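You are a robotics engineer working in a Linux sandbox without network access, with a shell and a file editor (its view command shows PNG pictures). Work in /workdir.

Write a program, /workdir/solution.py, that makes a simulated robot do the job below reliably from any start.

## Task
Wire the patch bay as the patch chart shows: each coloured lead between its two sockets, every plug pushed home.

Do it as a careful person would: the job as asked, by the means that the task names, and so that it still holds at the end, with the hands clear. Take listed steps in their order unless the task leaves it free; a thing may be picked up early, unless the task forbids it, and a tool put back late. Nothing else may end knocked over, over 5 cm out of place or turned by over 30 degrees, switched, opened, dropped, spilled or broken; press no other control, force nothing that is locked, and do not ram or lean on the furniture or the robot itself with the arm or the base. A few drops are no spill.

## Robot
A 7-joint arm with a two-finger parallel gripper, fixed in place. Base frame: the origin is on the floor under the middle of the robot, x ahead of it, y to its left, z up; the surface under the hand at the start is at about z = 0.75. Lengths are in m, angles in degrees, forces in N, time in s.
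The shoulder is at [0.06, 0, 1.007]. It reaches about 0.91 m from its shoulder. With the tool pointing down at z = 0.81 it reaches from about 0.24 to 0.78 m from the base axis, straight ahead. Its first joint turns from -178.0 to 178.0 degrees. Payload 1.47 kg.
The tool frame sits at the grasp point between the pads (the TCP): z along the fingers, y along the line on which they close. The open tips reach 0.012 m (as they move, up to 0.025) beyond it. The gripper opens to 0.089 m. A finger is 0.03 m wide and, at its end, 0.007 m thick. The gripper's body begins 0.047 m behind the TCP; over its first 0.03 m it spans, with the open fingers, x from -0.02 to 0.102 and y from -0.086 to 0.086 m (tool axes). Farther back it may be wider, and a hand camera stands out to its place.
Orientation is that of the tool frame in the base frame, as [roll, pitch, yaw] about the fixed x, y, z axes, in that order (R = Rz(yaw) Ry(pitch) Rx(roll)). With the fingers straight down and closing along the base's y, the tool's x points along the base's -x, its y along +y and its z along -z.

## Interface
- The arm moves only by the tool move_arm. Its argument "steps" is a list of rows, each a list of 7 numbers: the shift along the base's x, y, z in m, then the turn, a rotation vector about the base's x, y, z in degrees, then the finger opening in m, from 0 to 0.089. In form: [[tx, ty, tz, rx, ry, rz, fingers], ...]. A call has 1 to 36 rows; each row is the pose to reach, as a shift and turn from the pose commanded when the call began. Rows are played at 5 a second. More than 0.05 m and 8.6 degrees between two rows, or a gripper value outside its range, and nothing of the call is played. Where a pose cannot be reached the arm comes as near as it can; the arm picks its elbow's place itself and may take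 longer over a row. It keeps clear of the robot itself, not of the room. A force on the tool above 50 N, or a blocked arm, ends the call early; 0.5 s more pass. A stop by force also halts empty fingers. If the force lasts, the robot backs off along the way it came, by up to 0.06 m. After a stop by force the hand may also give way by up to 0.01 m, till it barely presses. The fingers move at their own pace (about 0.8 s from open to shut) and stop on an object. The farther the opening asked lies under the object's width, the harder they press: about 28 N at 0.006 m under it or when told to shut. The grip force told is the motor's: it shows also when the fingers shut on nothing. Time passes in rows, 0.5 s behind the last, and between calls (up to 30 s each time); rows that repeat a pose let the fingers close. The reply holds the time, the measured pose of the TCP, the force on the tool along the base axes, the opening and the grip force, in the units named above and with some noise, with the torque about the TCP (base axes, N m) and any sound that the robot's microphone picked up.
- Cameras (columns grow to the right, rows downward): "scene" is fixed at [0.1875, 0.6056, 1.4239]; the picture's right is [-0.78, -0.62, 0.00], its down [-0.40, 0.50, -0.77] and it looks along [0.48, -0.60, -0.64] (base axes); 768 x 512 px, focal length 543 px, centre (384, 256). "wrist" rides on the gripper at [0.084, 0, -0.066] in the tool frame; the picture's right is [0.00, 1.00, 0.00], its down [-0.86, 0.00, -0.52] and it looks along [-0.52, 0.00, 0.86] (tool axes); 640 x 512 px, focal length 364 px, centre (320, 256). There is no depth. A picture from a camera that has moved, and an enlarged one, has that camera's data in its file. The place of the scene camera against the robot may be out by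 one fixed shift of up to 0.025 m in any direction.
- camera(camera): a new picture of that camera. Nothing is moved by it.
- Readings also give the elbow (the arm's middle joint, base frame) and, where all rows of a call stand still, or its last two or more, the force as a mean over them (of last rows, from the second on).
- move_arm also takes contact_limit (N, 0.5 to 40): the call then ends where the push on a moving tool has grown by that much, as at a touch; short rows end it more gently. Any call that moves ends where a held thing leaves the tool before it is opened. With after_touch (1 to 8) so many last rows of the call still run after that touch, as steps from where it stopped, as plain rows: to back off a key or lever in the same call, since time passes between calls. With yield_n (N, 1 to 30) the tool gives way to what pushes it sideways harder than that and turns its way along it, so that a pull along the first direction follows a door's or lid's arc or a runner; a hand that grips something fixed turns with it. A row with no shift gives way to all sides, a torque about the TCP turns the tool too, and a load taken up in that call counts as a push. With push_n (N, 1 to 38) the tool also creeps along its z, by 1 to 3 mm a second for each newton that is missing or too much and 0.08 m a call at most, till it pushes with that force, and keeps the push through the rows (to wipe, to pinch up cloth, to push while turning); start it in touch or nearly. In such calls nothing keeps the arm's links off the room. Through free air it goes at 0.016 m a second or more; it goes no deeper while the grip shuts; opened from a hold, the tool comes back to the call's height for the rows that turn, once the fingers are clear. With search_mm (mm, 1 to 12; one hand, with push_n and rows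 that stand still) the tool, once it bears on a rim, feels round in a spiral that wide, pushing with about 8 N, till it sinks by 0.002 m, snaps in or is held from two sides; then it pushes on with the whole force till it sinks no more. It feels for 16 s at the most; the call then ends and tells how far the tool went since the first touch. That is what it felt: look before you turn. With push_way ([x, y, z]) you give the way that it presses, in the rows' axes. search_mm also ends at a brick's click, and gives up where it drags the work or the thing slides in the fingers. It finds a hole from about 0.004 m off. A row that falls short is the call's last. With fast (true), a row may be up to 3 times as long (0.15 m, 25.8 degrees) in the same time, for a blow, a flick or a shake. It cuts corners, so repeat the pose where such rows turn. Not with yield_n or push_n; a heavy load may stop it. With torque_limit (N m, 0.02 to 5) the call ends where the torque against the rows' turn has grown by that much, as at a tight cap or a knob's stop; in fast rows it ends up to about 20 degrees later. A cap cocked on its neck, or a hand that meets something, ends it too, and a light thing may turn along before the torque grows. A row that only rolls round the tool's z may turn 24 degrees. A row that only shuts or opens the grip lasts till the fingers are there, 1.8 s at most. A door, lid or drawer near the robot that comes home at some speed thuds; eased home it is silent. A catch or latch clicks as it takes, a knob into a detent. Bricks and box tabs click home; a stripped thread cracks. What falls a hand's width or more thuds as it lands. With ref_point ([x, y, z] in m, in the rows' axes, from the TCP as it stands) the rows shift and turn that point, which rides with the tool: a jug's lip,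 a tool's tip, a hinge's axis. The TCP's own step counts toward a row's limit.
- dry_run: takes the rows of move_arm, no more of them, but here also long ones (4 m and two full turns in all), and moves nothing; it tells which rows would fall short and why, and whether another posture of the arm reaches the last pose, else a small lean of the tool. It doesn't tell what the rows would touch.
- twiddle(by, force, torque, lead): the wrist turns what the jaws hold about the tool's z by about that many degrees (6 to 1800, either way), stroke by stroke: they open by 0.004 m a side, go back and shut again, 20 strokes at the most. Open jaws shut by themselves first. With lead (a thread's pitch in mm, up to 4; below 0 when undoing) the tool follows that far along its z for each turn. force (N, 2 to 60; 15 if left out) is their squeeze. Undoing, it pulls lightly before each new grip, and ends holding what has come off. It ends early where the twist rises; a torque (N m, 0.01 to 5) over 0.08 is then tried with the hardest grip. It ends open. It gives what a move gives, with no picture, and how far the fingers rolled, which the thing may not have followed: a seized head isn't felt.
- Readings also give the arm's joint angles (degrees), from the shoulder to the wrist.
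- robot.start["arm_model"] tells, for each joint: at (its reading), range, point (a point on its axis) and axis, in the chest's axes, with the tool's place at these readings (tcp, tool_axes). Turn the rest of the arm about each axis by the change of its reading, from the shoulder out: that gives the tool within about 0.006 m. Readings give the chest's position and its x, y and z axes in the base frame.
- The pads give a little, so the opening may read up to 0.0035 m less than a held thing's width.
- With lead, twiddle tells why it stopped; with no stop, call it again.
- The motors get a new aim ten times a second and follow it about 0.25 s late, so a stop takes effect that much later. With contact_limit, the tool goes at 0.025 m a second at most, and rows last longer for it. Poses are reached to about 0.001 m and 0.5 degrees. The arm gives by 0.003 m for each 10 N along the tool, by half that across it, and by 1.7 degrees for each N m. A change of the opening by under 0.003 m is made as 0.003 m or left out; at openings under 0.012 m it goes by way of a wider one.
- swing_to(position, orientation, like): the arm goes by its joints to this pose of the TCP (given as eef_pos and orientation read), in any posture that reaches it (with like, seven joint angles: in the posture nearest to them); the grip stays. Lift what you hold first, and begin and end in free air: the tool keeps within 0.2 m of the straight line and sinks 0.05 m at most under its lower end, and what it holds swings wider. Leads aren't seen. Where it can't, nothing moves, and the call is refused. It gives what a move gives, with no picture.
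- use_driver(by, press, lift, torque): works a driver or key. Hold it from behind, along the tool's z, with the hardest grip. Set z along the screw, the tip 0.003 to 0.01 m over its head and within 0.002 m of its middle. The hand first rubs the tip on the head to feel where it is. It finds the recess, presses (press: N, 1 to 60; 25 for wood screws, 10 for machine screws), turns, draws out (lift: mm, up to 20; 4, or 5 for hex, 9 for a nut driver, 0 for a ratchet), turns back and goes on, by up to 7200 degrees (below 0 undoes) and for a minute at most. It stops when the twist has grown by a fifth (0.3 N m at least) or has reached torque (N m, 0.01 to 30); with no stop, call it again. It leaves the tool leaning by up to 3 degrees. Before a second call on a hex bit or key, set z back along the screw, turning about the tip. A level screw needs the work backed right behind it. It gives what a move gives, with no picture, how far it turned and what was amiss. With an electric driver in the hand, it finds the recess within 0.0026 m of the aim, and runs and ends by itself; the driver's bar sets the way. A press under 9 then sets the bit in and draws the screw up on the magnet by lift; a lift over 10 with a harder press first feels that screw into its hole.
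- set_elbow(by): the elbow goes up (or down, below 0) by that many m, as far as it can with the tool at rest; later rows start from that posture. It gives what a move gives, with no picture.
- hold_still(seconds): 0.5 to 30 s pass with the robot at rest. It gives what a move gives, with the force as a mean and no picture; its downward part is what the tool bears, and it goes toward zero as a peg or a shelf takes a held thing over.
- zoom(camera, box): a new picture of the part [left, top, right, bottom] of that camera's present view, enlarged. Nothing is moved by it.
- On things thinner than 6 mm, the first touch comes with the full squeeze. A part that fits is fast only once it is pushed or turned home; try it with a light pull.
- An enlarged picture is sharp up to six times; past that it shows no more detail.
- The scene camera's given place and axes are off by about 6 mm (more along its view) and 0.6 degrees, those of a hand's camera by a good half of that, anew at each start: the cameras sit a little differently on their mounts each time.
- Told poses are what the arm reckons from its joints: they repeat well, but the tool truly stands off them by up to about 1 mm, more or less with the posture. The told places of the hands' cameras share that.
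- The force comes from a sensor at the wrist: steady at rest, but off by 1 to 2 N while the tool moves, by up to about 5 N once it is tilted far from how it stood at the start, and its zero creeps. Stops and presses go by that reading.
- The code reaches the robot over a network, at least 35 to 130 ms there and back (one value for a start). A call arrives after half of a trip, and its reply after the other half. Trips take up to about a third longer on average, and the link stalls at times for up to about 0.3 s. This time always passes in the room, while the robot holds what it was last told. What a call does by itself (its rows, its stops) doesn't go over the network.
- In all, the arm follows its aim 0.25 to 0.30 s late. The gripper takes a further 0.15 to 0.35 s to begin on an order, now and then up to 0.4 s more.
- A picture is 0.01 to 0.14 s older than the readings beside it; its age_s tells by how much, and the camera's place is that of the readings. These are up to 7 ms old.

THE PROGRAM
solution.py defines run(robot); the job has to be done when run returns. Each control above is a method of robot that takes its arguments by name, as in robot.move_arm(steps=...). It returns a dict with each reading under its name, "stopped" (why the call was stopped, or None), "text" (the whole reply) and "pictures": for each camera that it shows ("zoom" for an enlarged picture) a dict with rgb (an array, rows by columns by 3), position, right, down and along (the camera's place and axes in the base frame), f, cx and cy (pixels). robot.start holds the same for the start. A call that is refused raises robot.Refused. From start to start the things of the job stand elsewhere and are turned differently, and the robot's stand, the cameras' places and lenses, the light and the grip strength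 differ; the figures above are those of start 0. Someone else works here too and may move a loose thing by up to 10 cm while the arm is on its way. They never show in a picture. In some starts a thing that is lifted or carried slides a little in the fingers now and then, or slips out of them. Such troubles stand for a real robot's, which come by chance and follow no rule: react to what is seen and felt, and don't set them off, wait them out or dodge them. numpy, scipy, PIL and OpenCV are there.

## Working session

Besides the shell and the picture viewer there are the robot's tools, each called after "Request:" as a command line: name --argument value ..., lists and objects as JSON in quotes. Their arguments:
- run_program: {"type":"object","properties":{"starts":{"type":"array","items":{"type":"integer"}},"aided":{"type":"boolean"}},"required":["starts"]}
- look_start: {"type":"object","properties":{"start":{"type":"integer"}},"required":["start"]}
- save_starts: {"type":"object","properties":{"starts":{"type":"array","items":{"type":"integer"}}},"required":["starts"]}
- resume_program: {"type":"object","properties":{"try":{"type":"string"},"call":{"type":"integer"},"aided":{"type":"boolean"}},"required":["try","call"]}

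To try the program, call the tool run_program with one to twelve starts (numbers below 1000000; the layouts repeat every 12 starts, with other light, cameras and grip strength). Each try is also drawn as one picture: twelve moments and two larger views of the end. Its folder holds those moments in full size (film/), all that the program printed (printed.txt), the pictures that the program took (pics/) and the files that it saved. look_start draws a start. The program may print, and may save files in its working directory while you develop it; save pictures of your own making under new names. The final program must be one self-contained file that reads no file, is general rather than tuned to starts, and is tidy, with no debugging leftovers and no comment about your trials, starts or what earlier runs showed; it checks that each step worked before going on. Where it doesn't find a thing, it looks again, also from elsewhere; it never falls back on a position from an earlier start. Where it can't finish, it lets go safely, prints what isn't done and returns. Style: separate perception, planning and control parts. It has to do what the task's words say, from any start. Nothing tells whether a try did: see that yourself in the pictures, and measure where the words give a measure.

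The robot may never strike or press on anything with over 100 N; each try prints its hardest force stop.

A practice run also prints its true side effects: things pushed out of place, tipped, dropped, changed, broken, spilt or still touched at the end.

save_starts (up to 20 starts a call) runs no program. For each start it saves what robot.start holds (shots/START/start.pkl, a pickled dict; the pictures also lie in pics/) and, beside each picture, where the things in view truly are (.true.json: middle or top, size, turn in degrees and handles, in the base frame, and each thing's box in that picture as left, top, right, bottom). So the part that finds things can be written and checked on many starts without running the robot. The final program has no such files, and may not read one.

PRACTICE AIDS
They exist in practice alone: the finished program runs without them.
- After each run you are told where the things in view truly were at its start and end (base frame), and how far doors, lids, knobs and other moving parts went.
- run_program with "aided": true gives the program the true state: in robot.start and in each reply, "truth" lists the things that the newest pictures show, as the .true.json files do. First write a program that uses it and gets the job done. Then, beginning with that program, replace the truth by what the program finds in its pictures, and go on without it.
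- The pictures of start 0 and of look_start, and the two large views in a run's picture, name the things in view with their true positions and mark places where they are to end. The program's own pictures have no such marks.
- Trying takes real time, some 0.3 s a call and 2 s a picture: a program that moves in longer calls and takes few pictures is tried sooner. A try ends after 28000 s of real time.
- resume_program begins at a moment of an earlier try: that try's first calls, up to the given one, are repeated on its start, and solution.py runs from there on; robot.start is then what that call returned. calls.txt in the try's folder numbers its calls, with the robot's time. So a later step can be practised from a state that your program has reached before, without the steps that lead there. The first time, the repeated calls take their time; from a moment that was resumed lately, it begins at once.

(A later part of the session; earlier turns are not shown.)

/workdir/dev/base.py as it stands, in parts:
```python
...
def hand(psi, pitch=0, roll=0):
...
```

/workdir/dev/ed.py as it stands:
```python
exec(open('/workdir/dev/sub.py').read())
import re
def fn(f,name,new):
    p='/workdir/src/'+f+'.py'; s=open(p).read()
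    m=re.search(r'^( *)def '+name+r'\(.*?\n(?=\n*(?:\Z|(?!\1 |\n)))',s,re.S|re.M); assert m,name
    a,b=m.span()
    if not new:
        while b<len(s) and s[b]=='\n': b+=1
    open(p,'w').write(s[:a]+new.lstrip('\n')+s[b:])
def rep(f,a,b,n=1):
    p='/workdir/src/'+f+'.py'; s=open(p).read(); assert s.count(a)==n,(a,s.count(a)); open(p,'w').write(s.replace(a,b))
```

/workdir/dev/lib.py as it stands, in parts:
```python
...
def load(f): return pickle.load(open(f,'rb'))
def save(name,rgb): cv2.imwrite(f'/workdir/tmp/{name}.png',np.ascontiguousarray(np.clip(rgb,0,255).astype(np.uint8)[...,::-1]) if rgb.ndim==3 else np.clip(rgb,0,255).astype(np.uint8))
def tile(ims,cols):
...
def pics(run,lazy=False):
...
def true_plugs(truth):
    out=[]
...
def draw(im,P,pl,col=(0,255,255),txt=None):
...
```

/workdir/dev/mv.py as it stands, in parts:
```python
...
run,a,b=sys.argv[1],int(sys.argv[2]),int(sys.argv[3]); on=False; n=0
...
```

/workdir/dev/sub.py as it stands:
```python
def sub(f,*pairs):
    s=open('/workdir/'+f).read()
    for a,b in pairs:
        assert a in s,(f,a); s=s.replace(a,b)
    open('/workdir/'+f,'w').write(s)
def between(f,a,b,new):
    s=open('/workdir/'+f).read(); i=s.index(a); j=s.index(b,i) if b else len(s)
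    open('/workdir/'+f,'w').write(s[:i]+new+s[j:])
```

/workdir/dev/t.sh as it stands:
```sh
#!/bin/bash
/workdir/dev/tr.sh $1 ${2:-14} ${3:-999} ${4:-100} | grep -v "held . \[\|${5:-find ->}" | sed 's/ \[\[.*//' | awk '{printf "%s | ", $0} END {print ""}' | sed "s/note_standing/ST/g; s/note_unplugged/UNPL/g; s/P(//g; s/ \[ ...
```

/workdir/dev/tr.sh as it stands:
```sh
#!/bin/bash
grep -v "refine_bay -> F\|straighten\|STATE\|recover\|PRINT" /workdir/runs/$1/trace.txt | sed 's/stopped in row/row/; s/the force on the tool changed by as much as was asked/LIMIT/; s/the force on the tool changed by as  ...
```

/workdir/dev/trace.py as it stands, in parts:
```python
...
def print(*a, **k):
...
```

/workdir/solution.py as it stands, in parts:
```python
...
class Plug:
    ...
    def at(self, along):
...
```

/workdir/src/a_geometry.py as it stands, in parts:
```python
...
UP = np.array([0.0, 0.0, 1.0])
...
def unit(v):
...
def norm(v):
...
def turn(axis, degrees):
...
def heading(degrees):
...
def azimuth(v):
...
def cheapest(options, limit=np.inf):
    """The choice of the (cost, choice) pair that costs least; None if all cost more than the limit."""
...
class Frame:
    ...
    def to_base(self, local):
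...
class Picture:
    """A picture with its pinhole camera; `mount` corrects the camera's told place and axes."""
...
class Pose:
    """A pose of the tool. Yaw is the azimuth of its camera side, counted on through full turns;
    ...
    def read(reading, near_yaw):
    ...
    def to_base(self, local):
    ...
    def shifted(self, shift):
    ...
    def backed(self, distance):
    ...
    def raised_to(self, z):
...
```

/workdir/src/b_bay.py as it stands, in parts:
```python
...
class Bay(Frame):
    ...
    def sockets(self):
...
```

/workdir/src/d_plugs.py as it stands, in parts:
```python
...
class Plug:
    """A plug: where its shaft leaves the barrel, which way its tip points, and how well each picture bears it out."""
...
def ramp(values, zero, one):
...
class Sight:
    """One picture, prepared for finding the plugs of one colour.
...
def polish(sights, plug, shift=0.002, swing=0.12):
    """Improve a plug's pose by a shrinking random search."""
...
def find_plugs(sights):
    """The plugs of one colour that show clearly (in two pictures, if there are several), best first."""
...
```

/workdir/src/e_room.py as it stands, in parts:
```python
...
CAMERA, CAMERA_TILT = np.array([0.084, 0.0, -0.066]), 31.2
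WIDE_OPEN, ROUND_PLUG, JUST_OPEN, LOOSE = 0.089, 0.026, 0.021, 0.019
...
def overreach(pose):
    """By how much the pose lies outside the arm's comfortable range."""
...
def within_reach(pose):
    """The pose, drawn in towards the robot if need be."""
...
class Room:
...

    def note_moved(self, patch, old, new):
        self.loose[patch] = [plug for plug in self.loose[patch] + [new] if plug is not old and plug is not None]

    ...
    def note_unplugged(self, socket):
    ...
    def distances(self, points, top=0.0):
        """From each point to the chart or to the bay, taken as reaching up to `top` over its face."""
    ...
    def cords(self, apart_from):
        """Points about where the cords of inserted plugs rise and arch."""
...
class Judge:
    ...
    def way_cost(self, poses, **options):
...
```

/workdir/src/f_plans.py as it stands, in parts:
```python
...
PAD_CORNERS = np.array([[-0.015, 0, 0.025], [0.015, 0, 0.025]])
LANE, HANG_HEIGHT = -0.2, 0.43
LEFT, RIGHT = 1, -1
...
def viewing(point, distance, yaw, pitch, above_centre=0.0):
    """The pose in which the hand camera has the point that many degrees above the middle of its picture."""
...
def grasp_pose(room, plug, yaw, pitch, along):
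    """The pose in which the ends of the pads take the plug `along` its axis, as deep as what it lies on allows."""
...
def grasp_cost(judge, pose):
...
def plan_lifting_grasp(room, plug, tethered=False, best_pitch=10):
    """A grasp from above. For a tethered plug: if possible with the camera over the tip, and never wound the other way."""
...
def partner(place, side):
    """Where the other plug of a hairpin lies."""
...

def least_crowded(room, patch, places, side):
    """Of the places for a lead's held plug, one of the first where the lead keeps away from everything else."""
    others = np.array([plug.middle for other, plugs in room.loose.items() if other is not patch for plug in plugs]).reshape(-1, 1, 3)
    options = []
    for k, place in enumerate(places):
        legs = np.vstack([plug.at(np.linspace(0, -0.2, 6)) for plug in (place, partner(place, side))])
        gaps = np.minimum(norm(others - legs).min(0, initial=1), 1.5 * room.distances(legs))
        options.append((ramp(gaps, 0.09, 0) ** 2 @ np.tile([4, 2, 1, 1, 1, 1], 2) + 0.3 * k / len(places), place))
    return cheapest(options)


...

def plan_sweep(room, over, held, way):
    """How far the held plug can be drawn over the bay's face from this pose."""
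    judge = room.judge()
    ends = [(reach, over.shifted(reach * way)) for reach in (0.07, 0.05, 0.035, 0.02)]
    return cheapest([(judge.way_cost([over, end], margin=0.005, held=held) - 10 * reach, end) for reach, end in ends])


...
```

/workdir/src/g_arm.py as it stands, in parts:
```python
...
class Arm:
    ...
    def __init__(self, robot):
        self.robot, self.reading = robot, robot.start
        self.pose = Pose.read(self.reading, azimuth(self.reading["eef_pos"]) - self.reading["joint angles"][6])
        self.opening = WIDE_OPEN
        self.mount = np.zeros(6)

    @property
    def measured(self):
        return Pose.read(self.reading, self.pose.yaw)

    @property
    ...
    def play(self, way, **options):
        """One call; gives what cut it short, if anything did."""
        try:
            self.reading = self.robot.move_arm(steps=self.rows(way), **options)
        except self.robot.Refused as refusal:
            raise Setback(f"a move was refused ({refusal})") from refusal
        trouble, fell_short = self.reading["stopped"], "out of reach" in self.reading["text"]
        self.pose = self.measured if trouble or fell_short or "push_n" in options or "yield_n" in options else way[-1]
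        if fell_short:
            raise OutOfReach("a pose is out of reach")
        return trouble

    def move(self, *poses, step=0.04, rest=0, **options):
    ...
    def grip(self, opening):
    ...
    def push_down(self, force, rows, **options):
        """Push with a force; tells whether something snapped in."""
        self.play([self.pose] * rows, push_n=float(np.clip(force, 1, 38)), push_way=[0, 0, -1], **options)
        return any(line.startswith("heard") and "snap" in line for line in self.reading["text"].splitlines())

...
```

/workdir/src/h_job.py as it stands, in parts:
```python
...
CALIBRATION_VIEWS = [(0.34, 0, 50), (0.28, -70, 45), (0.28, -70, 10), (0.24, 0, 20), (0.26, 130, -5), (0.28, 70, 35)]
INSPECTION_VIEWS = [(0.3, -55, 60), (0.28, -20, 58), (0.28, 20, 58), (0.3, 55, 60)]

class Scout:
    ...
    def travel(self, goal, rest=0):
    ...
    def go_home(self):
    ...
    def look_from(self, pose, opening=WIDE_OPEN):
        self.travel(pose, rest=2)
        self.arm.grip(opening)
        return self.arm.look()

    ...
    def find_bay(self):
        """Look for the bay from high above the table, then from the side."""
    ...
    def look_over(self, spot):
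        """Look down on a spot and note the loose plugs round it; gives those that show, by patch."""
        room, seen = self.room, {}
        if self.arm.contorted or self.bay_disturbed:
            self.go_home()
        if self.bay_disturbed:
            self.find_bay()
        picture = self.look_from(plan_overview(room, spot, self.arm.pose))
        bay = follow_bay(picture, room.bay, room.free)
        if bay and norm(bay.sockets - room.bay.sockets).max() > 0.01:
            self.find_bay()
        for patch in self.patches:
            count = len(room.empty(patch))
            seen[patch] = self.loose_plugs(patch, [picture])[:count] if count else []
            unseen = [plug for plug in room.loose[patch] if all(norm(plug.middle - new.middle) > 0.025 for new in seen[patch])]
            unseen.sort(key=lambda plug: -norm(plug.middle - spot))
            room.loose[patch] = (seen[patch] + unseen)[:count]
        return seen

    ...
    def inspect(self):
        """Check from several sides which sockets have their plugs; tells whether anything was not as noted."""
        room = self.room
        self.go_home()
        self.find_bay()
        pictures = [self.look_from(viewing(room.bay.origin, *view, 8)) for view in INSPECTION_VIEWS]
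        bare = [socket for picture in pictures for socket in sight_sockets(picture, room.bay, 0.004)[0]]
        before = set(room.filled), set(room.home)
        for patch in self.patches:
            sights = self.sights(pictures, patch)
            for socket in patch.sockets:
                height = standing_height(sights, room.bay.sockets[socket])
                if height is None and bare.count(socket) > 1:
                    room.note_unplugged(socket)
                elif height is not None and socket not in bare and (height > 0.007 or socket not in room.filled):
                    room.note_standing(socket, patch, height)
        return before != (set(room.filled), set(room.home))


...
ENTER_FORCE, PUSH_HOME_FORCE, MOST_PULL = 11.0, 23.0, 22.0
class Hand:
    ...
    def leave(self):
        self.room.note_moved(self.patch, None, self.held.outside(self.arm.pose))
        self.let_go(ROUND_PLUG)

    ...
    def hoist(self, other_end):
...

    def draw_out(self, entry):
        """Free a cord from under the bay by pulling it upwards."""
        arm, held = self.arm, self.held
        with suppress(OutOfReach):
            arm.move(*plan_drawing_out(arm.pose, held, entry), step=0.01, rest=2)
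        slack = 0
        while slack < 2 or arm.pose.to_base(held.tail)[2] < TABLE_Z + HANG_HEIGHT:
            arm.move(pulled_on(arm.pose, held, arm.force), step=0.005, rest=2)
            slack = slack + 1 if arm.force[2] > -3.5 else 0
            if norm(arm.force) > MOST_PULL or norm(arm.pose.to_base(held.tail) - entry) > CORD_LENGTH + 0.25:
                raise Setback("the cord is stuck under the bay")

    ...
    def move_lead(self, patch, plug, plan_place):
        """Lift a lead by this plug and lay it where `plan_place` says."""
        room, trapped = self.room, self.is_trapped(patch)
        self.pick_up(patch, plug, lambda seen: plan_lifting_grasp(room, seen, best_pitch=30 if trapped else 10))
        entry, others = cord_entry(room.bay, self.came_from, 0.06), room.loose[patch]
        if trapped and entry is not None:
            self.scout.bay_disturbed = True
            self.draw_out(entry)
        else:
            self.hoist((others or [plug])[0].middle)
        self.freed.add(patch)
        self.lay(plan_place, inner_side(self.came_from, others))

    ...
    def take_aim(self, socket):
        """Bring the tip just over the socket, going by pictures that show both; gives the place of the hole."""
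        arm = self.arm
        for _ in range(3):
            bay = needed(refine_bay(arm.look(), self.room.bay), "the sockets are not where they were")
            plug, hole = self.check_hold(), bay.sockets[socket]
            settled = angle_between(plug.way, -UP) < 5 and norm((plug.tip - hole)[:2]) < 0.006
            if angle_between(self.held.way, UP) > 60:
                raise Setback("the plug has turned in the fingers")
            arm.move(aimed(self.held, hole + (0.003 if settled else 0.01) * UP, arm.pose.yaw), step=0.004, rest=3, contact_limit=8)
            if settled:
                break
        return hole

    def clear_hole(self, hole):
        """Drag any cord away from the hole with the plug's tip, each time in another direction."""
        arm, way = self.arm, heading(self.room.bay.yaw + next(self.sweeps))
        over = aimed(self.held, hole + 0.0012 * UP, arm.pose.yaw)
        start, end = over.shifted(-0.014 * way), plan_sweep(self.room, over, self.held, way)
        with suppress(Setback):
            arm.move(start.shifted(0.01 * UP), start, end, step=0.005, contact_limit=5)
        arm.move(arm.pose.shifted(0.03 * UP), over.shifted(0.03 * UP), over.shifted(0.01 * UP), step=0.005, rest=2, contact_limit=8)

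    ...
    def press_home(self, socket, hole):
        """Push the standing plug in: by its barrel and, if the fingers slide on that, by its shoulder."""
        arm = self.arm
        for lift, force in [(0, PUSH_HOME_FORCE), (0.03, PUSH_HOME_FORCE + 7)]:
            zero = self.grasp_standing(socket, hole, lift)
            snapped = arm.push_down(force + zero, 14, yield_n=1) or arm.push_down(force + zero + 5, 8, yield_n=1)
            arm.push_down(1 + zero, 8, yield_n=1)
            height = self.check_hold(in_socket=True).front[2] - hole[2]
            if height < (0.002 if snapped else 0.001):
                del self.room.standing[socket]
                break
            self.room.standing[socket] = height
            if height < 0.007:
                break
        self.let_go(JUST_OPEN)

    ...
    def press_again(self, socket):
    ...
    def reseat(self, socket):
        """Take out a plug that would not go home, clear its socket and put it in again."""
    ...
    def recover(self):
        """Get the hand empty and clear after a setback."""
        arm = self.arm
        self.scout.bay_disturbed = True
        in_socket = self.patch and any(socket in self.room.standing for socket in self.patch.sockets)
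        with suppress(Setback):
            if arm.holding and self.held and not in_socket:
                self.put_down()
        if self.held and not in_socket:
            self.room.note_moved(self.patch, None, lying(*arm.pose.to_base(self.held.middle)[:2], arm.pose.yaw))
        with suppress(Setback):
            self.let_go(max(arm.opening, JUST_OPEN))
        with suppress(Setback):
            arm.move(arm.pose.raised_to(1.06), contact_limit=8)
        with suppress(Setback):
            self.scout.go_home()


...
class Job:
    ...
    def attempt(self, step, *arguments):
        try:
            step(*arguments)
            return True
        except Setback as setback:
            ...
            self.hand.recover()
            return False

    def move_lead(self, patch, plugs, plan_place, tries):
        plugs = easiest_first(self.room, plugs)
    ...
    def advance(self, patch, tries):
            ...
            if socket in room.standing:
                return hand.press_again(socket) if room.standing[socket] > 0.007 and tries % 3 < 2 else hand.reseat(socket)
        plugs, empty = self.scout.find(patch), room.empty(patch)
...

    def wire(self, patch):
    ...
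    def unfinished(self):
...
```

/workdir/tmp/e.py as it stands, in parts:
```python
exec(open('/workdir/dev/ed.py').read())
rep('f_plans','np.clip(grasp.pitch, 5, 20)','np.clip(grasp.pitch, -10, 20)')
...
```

```bash
cd /workdir && python3 - <<'E'
exec(open('dev/ed.py').read())
rep('h_job','INSPECTION_VIEWS = [(0.3, -55, 60), (0.28, -20, 58), (0.28, 20, 58), (0.3, 55, 60)]','INSPECTION_VIEWS = [(0.3, -62, 52, 12), (0.3, -35, 47, 16), (0.3, 35, 47, 16), (0.3, 62, 52, 12)]')
rep('h_job','''        self.go_home()
        self.find_bay()
        pictures = [self.look_from(viewing(room.bay.origin, *view, 8)) for view in INSPECTION_VIEWS]
''','''        self.go_home()
        self.find_bay()
        pictures, self.arm.heard_pop = [], False
        for view in INSPECTION_VIEWS:
            pictures.append(self.look_from(viewing(room.bay.origin, *view)))
            self.go_home()
''')
rep('h_job','        self.travel(pose, rest=2)\n','        self.travel(within_reach(pose), rest=2)\n')
rep('h_job','(height > 0.007 or socket not in room.filled)','(height > 0.0025 or socket not in room.filled)')
fn('h_job','let_go','''
    def let_go(self, opening, distance):
        """Open the fingers and draw them straight back, out of any loop of cord."""
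        arm, self.held = self.arm, None
        arm.grip(opening)
        for pose in arm.pose.backed(0.035), within_reach(arm.pose.backed(distance)):
            with suppress(OutOfReach):
                arm.move(pose, step=0.01, contact_limit=7)
''')
rep('h_job','self.let_go(ROUND_PLUG)','self.let_go(ROUND_PLUG, 0.06)')
rep('h_job','self.let_go(JUST_OPEN)','self.let_go(JUST_OPEN, 0.2)')
rep('h_job','self.let_go(max(arm.opening, JUST_OPEN))','self.let_go(max(arm.opening, JUST_OPEN), 0.12)')
rep('h_job','arm.move(arm.pose.raised_to(1.06), contact_limit=8)','arm.move(within_reach(arm.pose.raised_to(1.06)), contact_limit=MOST_PULL)')
rep('h_job','''        room.note_unplugged(socket)
        self.came_from = plan_lane''','''        room.note_unplugged(socket)
        arm.heard_pop = False
        self.came_from = plan_lane''')
rep('h_job','''                return hand.press_again(socket) if room.standing[socket] > 0.007 and tries % 3 < 2 else hand.reseat(socket)''',
'''                presses = 2 if room.standing[socket] > 0.007 else 1
                return hand.press_again(socket) if tries % 3 < presses else hand.reseat(socket)''')
rep('g_arm','''        self.mount = np.zeros(6)
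''','''        self.mount = np.zeros(6)
        self.heard_pop = False

    def heard(self, sound):
        return any(line.startswith("heard") and sound in line for line in self.reading["text"].splitlines())
''')
rep('g_arm','''        return any(line.startswith("heard") and "snap" in line for line in self.reading["text"].splitlines())''','''        return self.heard("snap")''')
rep('g_arm','''        trouble, fell_short =''','''        self.heard_pop |= self.heard("pop")
        trouble, fell_short =''')
rep('g_arm','''            return False
        self.pose = Pose.read''','''            return False
        self.heard_pop |= self.heard("pop")
        self.pose = Pose.read''')
rep('h_job','''        for _ in range(3):
            for patch in self.unfinished():
                self.wire(patch)
''','''        for _ in range(5):
            for patch in self.unfinished():
                if not self.scout.arm.heard_pop:
                    self.wire(patch)
''')
E
dev/t.sh 030_start75 14 999 170; echo; dev/t.sh 030_start81 14 999 170; python3 dev/snaps.py 4 400 030_75:snap
```

```text
#14 move_lead blue [0.418 -0.141 0.756] az164 dr0 | #17 draw_out [0.52 -0.168 0.756] | #18 find_bay | #20 move_lead blue [0.37 -0.119 0.756] az44 dr0 | #25 move_lead blue [0.440 -0.035 0.756] az96 dr4 | #30 move_lead blue [0.424 -0.078 0.756] az134 dr-0 | #33 SETBACK row 13: LIMIT [move_lead, move_lead, pick_up, shut_on, move_until_touch, move] | #34 find_bay | #36 find_bay | #37 move_lead blue [0.440 -0.033 0.756] az95 dr-0 | #42 insert_first blue [0.440 -0.035 0.756] az95 dr0 | #48 ST 6 blue 0.011 | #49 HEIGHT 6 -0.1 0.813 | #51 insert_second blue [0.471 -0.133 0.758] az138 dr0 | #55 REGRIP 3 [-11. 0.1 -4.2] 5.6 s31 | #56 REGRIP 3 None | #56 SETBACK the plug does not show between the fingers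 [insert_second, regrip, check_hold] | #57 find_bay | #59 insert_second blue [0.430 -0.120 0.756] az121 dr-0 | #63 REGRIP 3 [-11. 0.1 -4.1] 4.8 s32 | #64 REGRIP 3 None | #64 SETBACK the plug does not show between the fingers [insert_second, regrip, check_hold] | #65 find_bay | #67 insert_second blue [0.443 -0.135 0.756] az122 dr-0 | #71 REGRIP 3 [-5.7 0. -6.9] 8.7 s28 | #74 ST 13 blue 0.011 | #75 HEIGHT 13 0.1 0.813 | #77 move_lead white [0.391 0.179 0.764] az-147 dr-11 | #83 move_lead green [0.467 -0.085 0.756] az59 dr-0 | #94 move_lead white [0.386 0.437 0.757] az170 dr3 | #97 SETBACK row 12: LIMIT [move_lead, move_lead, pick_up, shut_on, move_until_touch, move] | #98 find_bay | #100 move_lead white [0.402 0.487 0.756] az123 dr4 | #106 move_lead green [0.417 0.082 0.756] az104 dr0 | #117 move_lead white [0.546 0.391 0.756] az8 dr2 | #122 move_lead white [0.371 -0.013 0.758] az104 dr12 | #127 insert_first white [0.436 -0.012 0.770] az94 dr40 | #130 SETBACK the fingers missed the barrel [insert_first, pick_up, shut_on] | #131 find_bay | #133 insert_first white [0.415 0.012 0.757] az115 dr13 | #138 held 3 None | #138 SETBACK the plug does not show between the fingers [insert_first, insert, enter, take_aim, check_hold] | #139 END 2 home 6 setbacks 1372.6 | 

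#15 move_lead red [0.445 0.057 0.757] az148 dr-0 | #18 draw_out [0.545 -0.005 0.757] | #19 find_bay | #22 move_lead yellow [0.433 -0.383 0.757] az167 dr-0 | #27 move_lead blue [0.444 -0.246 0.756] az-158 dr0 | #30 draw_out [0.532 -0.210 0.756] | #31 find_bay | #33 move_lead blue [0.309 -0.251 0.756] az-152 dr-0 | #38 insert_first blue [0.414 -0.234 0.756] az95 dr-0 | #44 ST 6 blue 0.011 | #45 HEIGHT 6 -0.1 0.813 | #47 insert_second blue [0.458 -0.206 0.756] az-160 dr-0 | #52 insert_second blue [0.463 -0.102 0.756] az142 dr0 | #56 REGRIP 3 None | #56 SETBACK the plug does not show between the fingers [insert_second, regrip, check_hold] | #57 find_bay | #59 insert_second blue [0.400 -0.231 0.756] az169 dr-0 | #64 insert_second blue [0.411 -0.236 0.756] az173 dr-0 | #69 insert_second blue [0.412 -0.237 0.756] az170 dr-0 | #74 unplug 6 | #74 UNPL 6 | #76 move_lead blue [0.424 -0.169 0.756] az139 dr0 | #81 move_lead blue [0.288 -0.182 0.756] az132 dr0 | #86 move_lead blue [0.402 -0.196 0.756] az56 dr0 | #91 insert_first blue [0.359 -0.184 0.756] az115 dr-0 | #97 ST 6 blue 0.011 | #98 HEIGHT 6 -0.1 0.813 | #100 unplug 6 | #100 UNPL 6 | #103 move_lead blue [0.387 -0.340 0.756] az14 dr-0 | #108 move_lead white [0.528 0.209 0.765] az169 dr-13 | #113 insert_first white [0.432 -0.119 0.759] az103 dr13 | #119 ST 5 white 0.010 | #120 HEIGHT 5 0.0 0.813 | #122 insert_second white [0.449 -0.216 0.763] az141 dr23 | #127 insert_second white [0.461 -0.205 0.758] az43 dr7 | #131 REGRIP 3 None | #131 SETBACK the plug does not show between the fingers [insert_second, regrip, check_hold] | #132 find_bay | #134 insert_second white [0.447 -0.176 0.758] az53 dr5 | #138 REGRIP 3 None | #138 SETBACK the plug does not show between the fingers [insert_second, regrip, check_hold] | #139 find_bay | #141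 insert_second white [0.447 -0.178 0.758] az53 dr6 | #145 REGRIP 3 None | #145 SETBACK the plug does not show between the fingers [insert_second, regrip, check_hold] | #146 find_bay | #148 insert_second white [0.449 -0.178 0.758] az55 dr6 | #152 REGRIP 3 None | #152 SETBACK the plug does not show between the fingers [insert_second, regrip, check_hold] | #153 find_bay | #155 unplug 5 | #155 UNPL 5 | #157 move_lead white [0.399 -0.192 0.758] az-7 dr6 | #162 move_lead white [0.406 -0.160 0.757] az-83 dr7 | #167 insert_first white [0.418 -0.130 0.763] az149 dr21 | #173 ST 5 white 0.010 | #174 HEIGHT 5 0.1 0.813 | #176 insert_second white [0.444 -0.169 0.758] az57 dr4 | #180 REGRIP 3 None | #180 SETBACK the plug does not show between the fingers [insert_second, regrip, check_hold] | #181 END 1 home 6 setbacks 2003.7 | 
```

View /workdir/tmp/v.png

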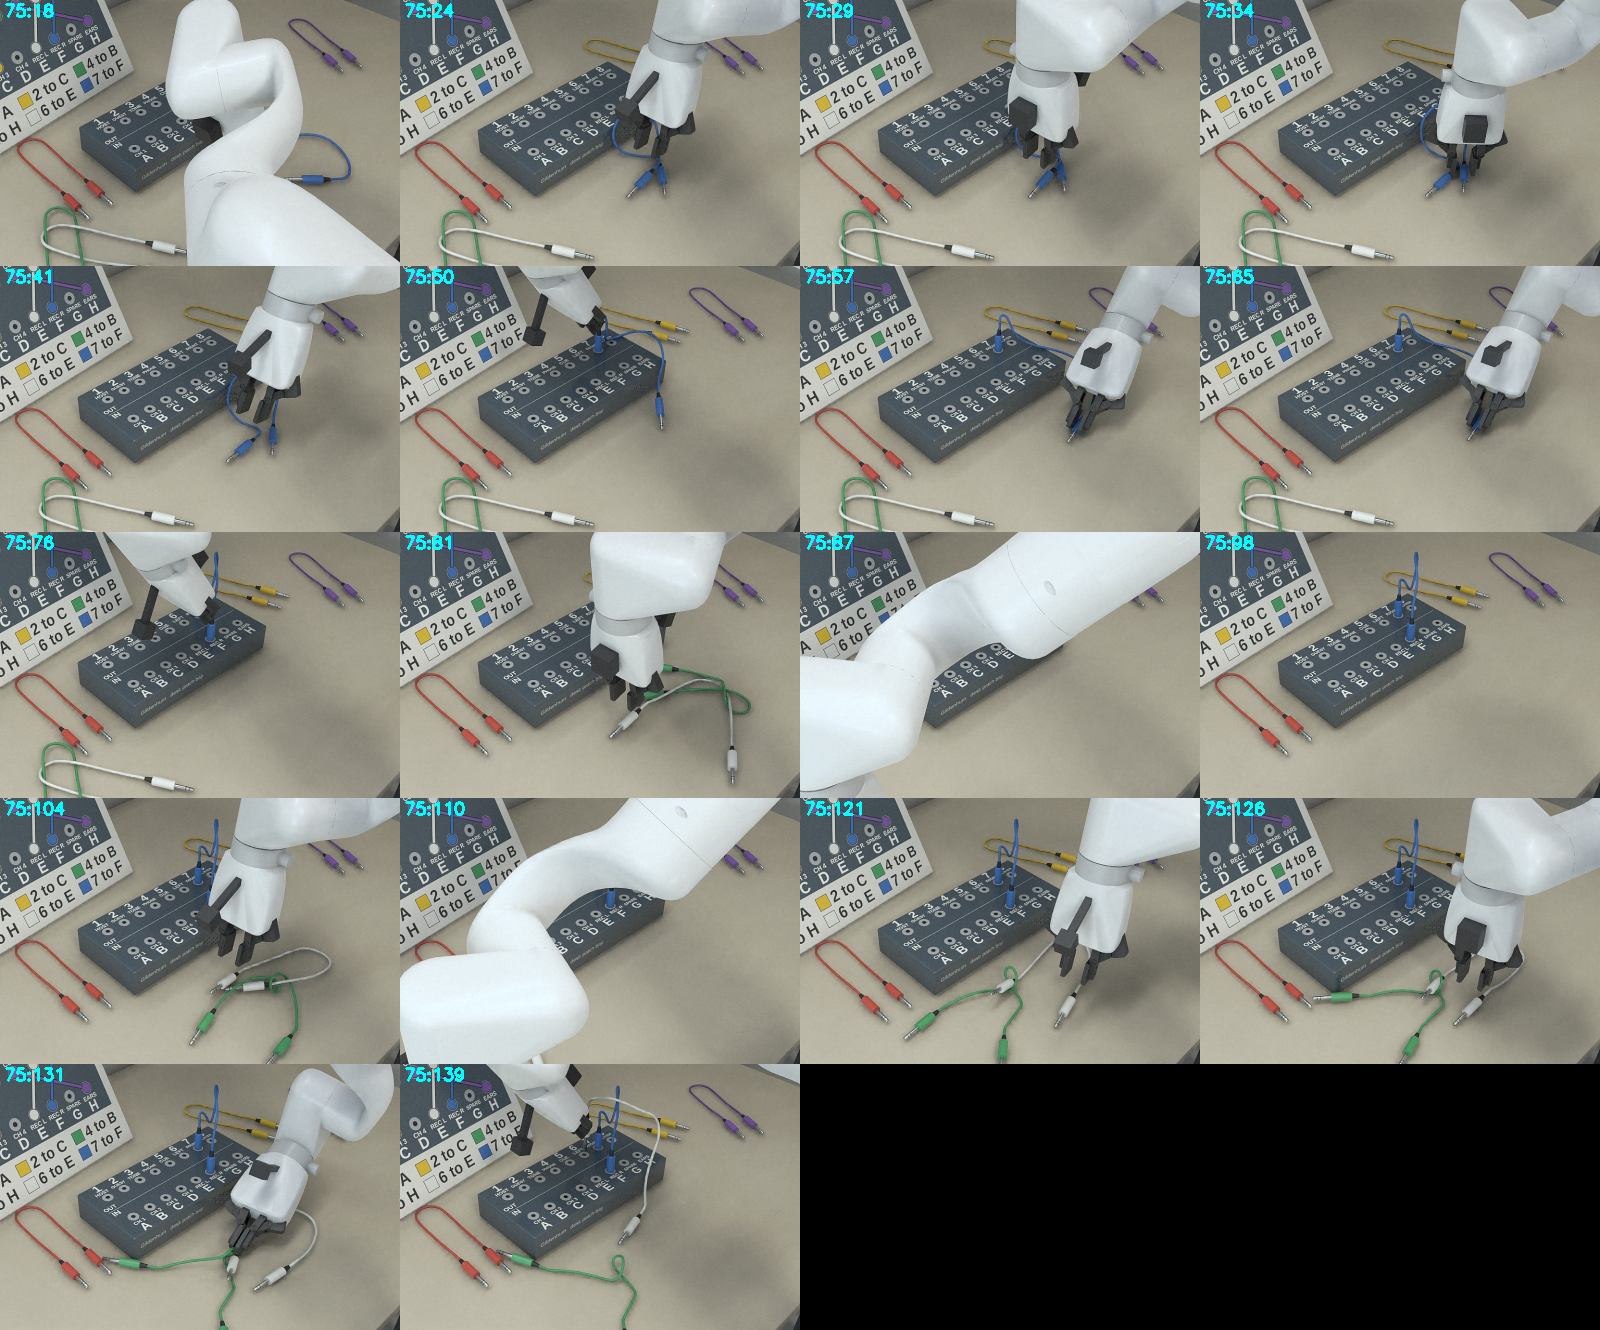

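```bash
cd /workdir && python3 dev/snaps.py 5 380 030_81:snap:0-140
```

```text
(no output)
```

View /workdir/tmp/v.png

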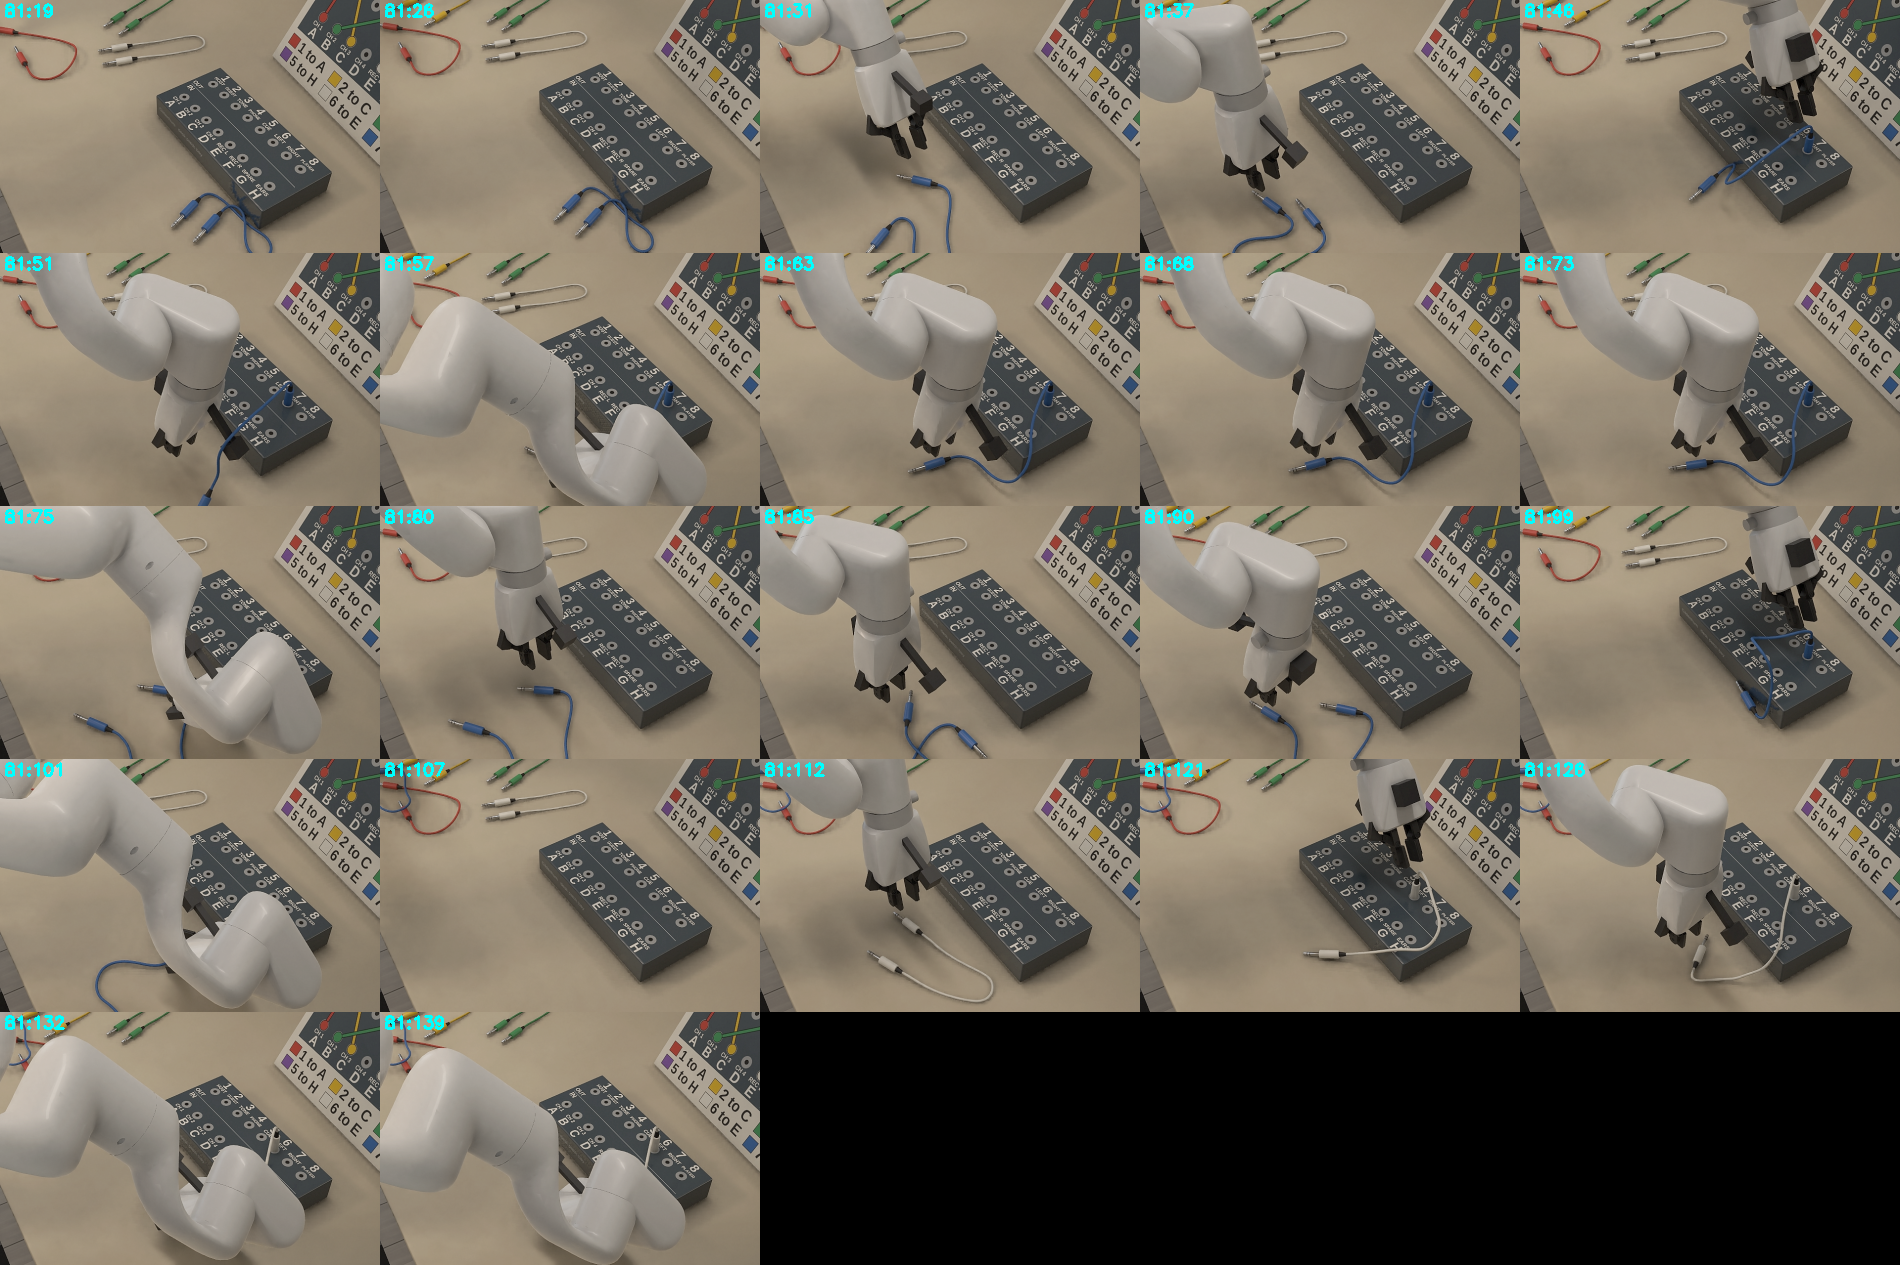

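```bash
cd /workdir && cat dev/st.py; grep -n -B1 -A4 "^#121 STATE" runs/030_start81/trace.txt | cut -c1-150; python3 dev/snaps.py 3 600 030_75:13,77,78,82,105,111
```

```text
import sys,base64
# usage: st.py 020_48:123 ... > extra.py
print('STATES =',[base64.b64encode(open('/workdir/runs/%s/state%s.pkl'%tuple(a.replace('_','_start').split(':')),'rb').read()).decode() for a in sys.argv[1:]])
123-#120 HEIGHT 5 0.0 0.813
124:#121 STATE 516
125-#122    find -> [P([ 0.4497 -0.2162  0.7636] az141 dr23 [1.02])]
126-#122 insert_second white P([ 0.4497 -0.2162  0.7636] az141 dr23 [1.02])
127-#122 straighten H([ 0.5   -0.262  1.06 ] 100 20)
128-#126 STATE 535
```

View /workdir/tmp/v.png

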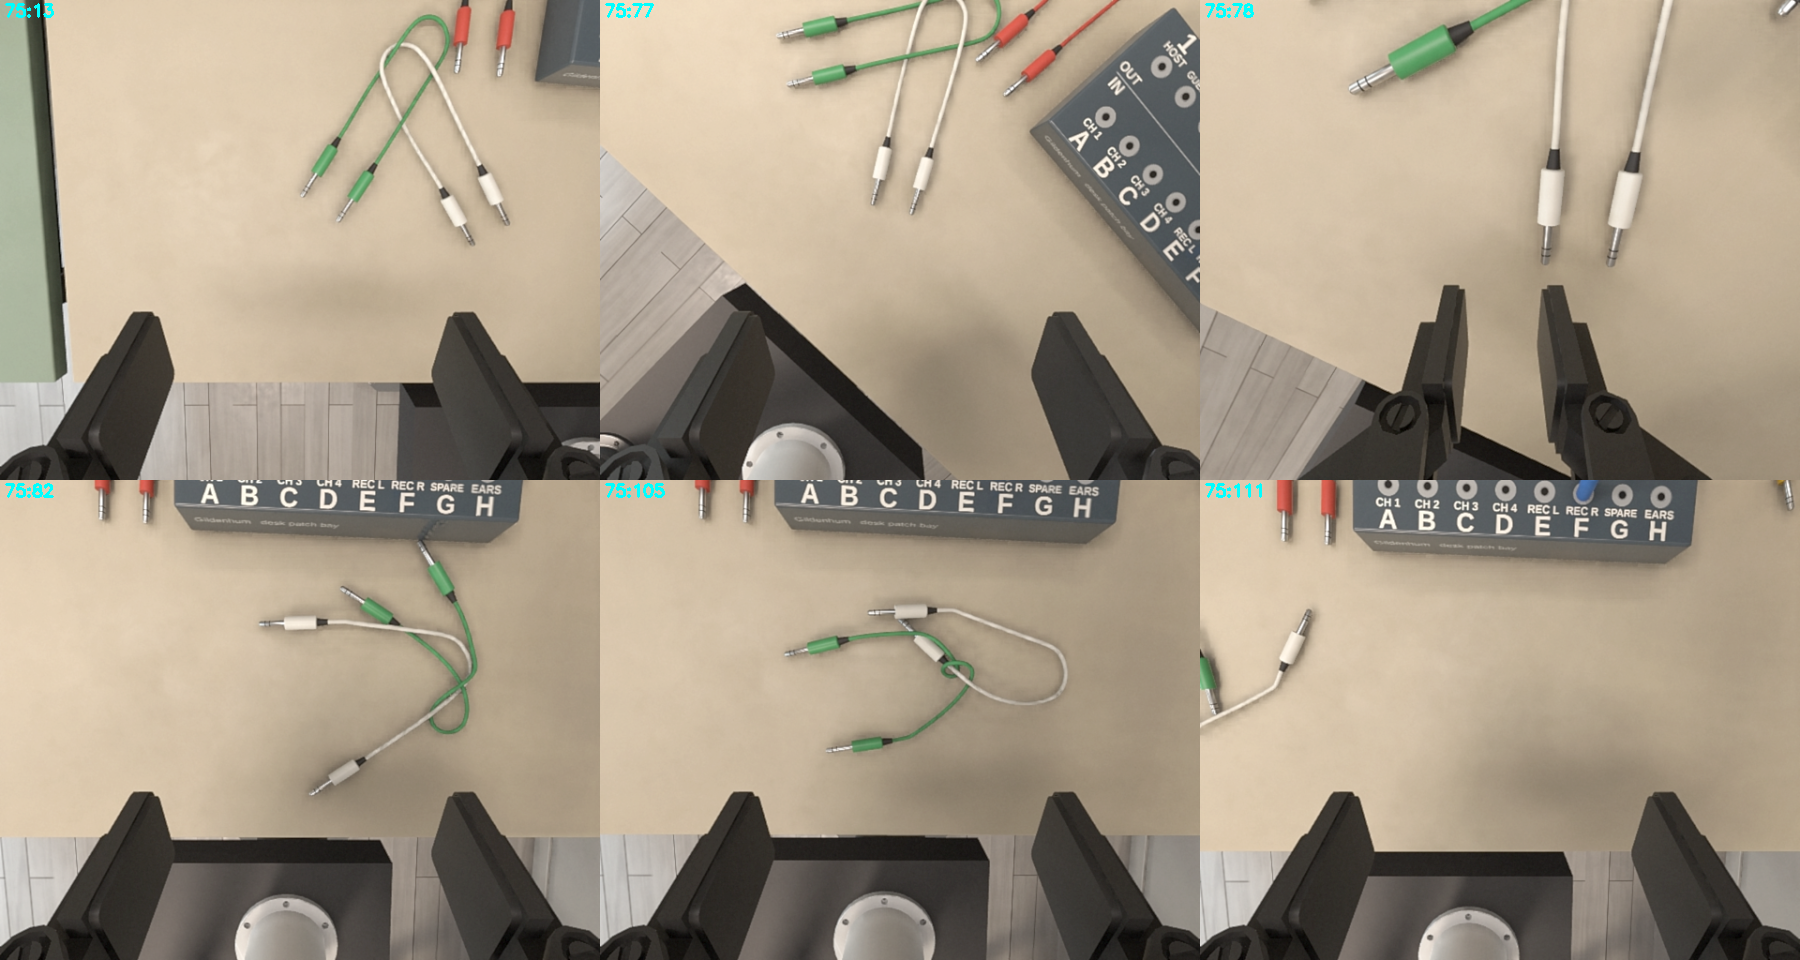

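```bash
cd /workdir && python3 - <<'E'
exec(open('dev/ed.py').read())
fn('f_plans','plan_sweep','''
def plan_sweep(room, start, held, way, farthest):
    """The pose up to which the held plug can be drawn along a level way."""
    judge = room.judge()
    ends = [(share, start.shifted(share * farthest * way)) for share in (1, 0.85, 0.7, 0.5, 0.3, 0)]
    return cheapest([(judge.way_cost([start, end], margin=0.005, held=held) + 30 * max(NEAREST_X - end.to_base(held.front)[0], 0)
                      - 0.7 * share, end) for share, end in ends])
''')
rep('f_plans','LANE, HANG_HEIGHT = -0.2, 0.43','LANE, HANG_HEIGHT, NEAREST_X = -0.2, 0.43, 0.26')
rep('f_plans','''def least_crowded(''','''def legs(plugs):
    """Points along plugs and the straight parts of their cords."""
    return np.array([plug.at(np.linspace(0, -0.2, 11)) for plug in plugs]).reshape(-1, 3)


def crossed(room, patch, plug):
    """Whether another lead seems to lie across the cord of this plug."""
    return norm(legs(room.other_plugs(patch))[:, None] - legs([plug] + room.loose[patch])).min(initial=1) < 0.015


def least_crowded(''')
fn('f_plans','least_crowded','''
def least_crowded(room, patch, places, side):
    """Of the places for a lead's held plug, one of the first where the lead keeps away from everything else."""
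    others, options = np.reshape([plug.middle for plug in room.other_plugs(patch)], (-1, 1, 3)), []
    for k, place in enumerate(places):
        points = legs([place, partner(place, side)])
        gaps = np.minimum(norm(others - points).min(0, initial=1), 1.5 * room.distances(points))
        options.append((ramp(gaps, 0.09, 0) ** 2 @ np.tile([3, 2, 1] + [0.5] * 8, 2) + 0.3 * k / len(places), place))
    return cheapest(options)
''')
rep('e_room','''    def note_moved(''','''    def other_plugs(self, patch):
        return [plug for other, plugs in self.loose.items() if other is not patch for plug in plugs]

    def note_moved(''')
rep('h_job','plan_sweep(self.room, over, self.held, way)','plan_sweep(self.room, over, self.held, way, 0.07)')
rep('h_job','''    def draw_out(''','''    def slide_out(self):
        """Draw the held lead along the table, out from between the cords of others that it would hook if lifted."""
        start, way = self.arm.pose.shifted(0.006 * UP), heading(azimuth(self.came_from.way))
        with suppress(Setback):
            self.arm.move(start, plan_sweep(self.room, start, self.held, way, 0.16), step=0.02, contact_limit=4)

    def draw_out(''')
rep('h_job','''        else:
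            self.hoist((others or [plug])[0].middle)''','''        elif crossed(room, patch, self.came_from):
            self.slide_out()
            self.hoist(self.arm.pose.position)
        else:
            self.hoist((others or [plug])[0].middle)''')
E
cat >> dev/lib.py <<'E'
class _U(pickle.Unpickler):
    def persistent_load(s,n): return globals()[n]
def state(run,n): return _U(open(f"/workdir/runs/{run.replace('_','_start')}/state{n}.pkl",'rb')).load()
def mk(p,az,dr=0): return Plug(np.array(p,float),turn(UP,az)@turn([0,1,0],dr)[:,0])
E
cat > tmp/g.py <<'E'
exec(open('/workdir/dev/lib.py').read())
room,patches,*_=state('030_81',516); w=[p for p in patches if p.sockets[0]==5][0]
plug=mk([0.4497,-0.2162,0.7636],141,23); room.loose[w]=[plug]; judge=room.judge(plug.middle)
for side in (180,0):
  for pitch in range(-30,31,10):
    yaw=141-side; pose=grasp_pose(room,plug,yaw,pitch,-0.017)
    print(side,pitch,round(grasp_cost(judge,pose),2),round(overreach(pose.backed(.08)),3),round(2*ramp(abs(unit(plug.middle - pose.backed(0.05).to_base(CAMERA)) @ plug.way), 0.78, 1),2))
print(plan_lifting_grasp(room,plug,True,-20))
E
python3 tmp/g.py; python3 dev/mv.py 030_start81 122 126 | cut -c1-130
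```

```text
180 -30 5.23 0.0 1.92
180 -20 0.0 0.0 1.57
180 -10 0.0 0.0 0.98
180 0 0.0 0.0 0.23
180 10 0.0 0.0 0.0
180 20 0.0 0.0 0.0
180 30 0.0 0.0 0.0
0 -30 0.0 0.0 0.0
0 -20 0.0 0.0 0.0
0 -10 0.0 0.0 0.0
0 0 0.0 0.0 0.0
0 10 0.0 0.0 0.0
0 20 0.0 0.0 0.0
0 30 0.0 0.0 0.0
Pose(position=array([ 0.4575, -0.2226,  0.7861]), yaw=141.0, pitch=-20, roll=0.0)
--    find -> [P([ 0.4497 -0.2162  0.7636] az141 dr23 [1.02])]
-- insert_second white P([ 0.4497 -0.2162  0.7636] az141 dr23 [1.02])
-- straighten H([ 0.5   -0.262  1.06 ] 100 20)
c520 122 swing_to {position: [0.5 -0.262 1.06] like:  orientation: [-180.0 -20.0 100.0]} [0.5002 -0.2621 1.0602] [179.8 -19.9 100.
c521 122 {3} [0.4999 -0.2622 1.0599] [179.8 -19.9 100.0] [-0.7 -0.4 0.0] 0.026  [mf: [-0.69 -0.41 -0.12]]
c522 122 {9} [0.4296 -0.2386 0.8903] [-179.9 10.0 141.3] [-0.5 -0.5 0.1] 0.026  [mf: [-0.45 -0.58 0.0]]
c524 123 {4} [0.4678 -0.1926 0.8907] [-179.8 10.0 141.3] [-0.7 -0.5 0.0] 0.026  [mf: [-0.53 -0.19 0.08]]
c526 124 {5} [0.4493 -0.2153 0.8127] [-179.9 19.7 140.5] [-0.7 -0.5 0.1] 0.026  [mf: [-0.41 -0.6 0.1]]
c528 125 {15 cl: 5} [0.4585 -0.223 0.7792] [-179.9 19.7 140.6] [-0.7 -0.5 0.2] 0.026  ["stopped in row 15: LIMIT]
c529 125 {3} [0.4585 -0.223 0.7792] [-179.9 19.7 140.6] [-0.7 -0.5 0.2] 0.0141  [mf: [-0.63 -0.52 0.21]]
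c530 125 {29 cl: 7} [0.4272 -0.2037 0.7887] [-179.9 6.5 -73.4] [1.2 -0.6 0.1] 0.0141
c531 125 {5 cl: 5} [0.4275 -0.2034 0.7774] [-179.9 6.5 -73.3] [1.4 -0.3 0.4] 0.0141
c532 125 {3} [0.4261 -0.2037 0.7775] [-179.9 6.5 -73.3] [0.0 -0.5 0.1] 0.0265  [mf: [0.43 -0.54 0.28]]
c533 125 {6 cl: 8} [0.4284 -0.2104 0.8365] [-179.9 6.5 -73.4] [-0.9 -0.2 -0.2] 0.0265
c535 126 {1} [0.4287 -0.2101 0.837] [-179.9 6.5 -73.3] [-0.7 -0.5 -0.1] 0.0265  [mf: [-0.66 -0.48 -0.19]]
-- STATE 535
c536 126 {8} [0.365 -0.1407 1.0431] [180.0 -24.9 -45.3] [-0.5 -0.5 0.1] 0.0265  [mf: [-0.89 -0.25 0.31]]
c537 126 {3} [0.3651 -0.1408 1.0431] [180.0 -24.8 -45.3] [-0.5 -0.4 0.2] 0.0888  [mf: [-0.57 -0.49 0.14]]
```

```bash
cd /workdir && cat > tmp/g.py <<'E'
exec(open('/workdir/dev/lib.py').read())
M=pics('030_start81',lazy=True); S=[];ims=[]
for i in (123,124,125):
    m=M[i]; m['rgb']=cv2.imread(m['file'])[...,::-1]; S.append(Sight(Picture(m,m['mount']),m['colour'],m['paper']))
print([(n,c,azimuth(d),d[2]) for n,c,d in true_plugs(M[123]['truth']) if n=='white'])
F=find_plugs(S[:2])
for p in F:
    print(p.front,azimuth(p.way),p.droop,p.support); q=polish(S[:2],Plug(p.at(-0.034),-p.way)); print('  flipped',q.front,azimuth(q.way),q.droop,q.support)
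for s in S:
    im=s.picture.rgb.copy(); [draw(im,s.picture,p) for p in F]; ims.append(im[:360,120:520])
ims+=[np.dstack([255*s.tint]*3)[:360,120:520] for s in S]
save('v',tile(ims,3))
E
python3 tmp/g.py
```

```text
[('white', array([ 0.64 , -0.22 ,  0.805]), -180.0, np.float64(-1.0)), ('white', array([ 0.4504, -0.2187,  0.7583]), 147.00000000000003, np.float64(-0.20791169081775945))]
[ 0.476  -0.237   0.7672] -39.38546724966309 -13.453655925943252 [0.8521 0.8591]
  flipped [ 0.4513 -0.2171  0.76  ] 141.95966234086805 11.81780063650774 [0.9315 0.9698]
```

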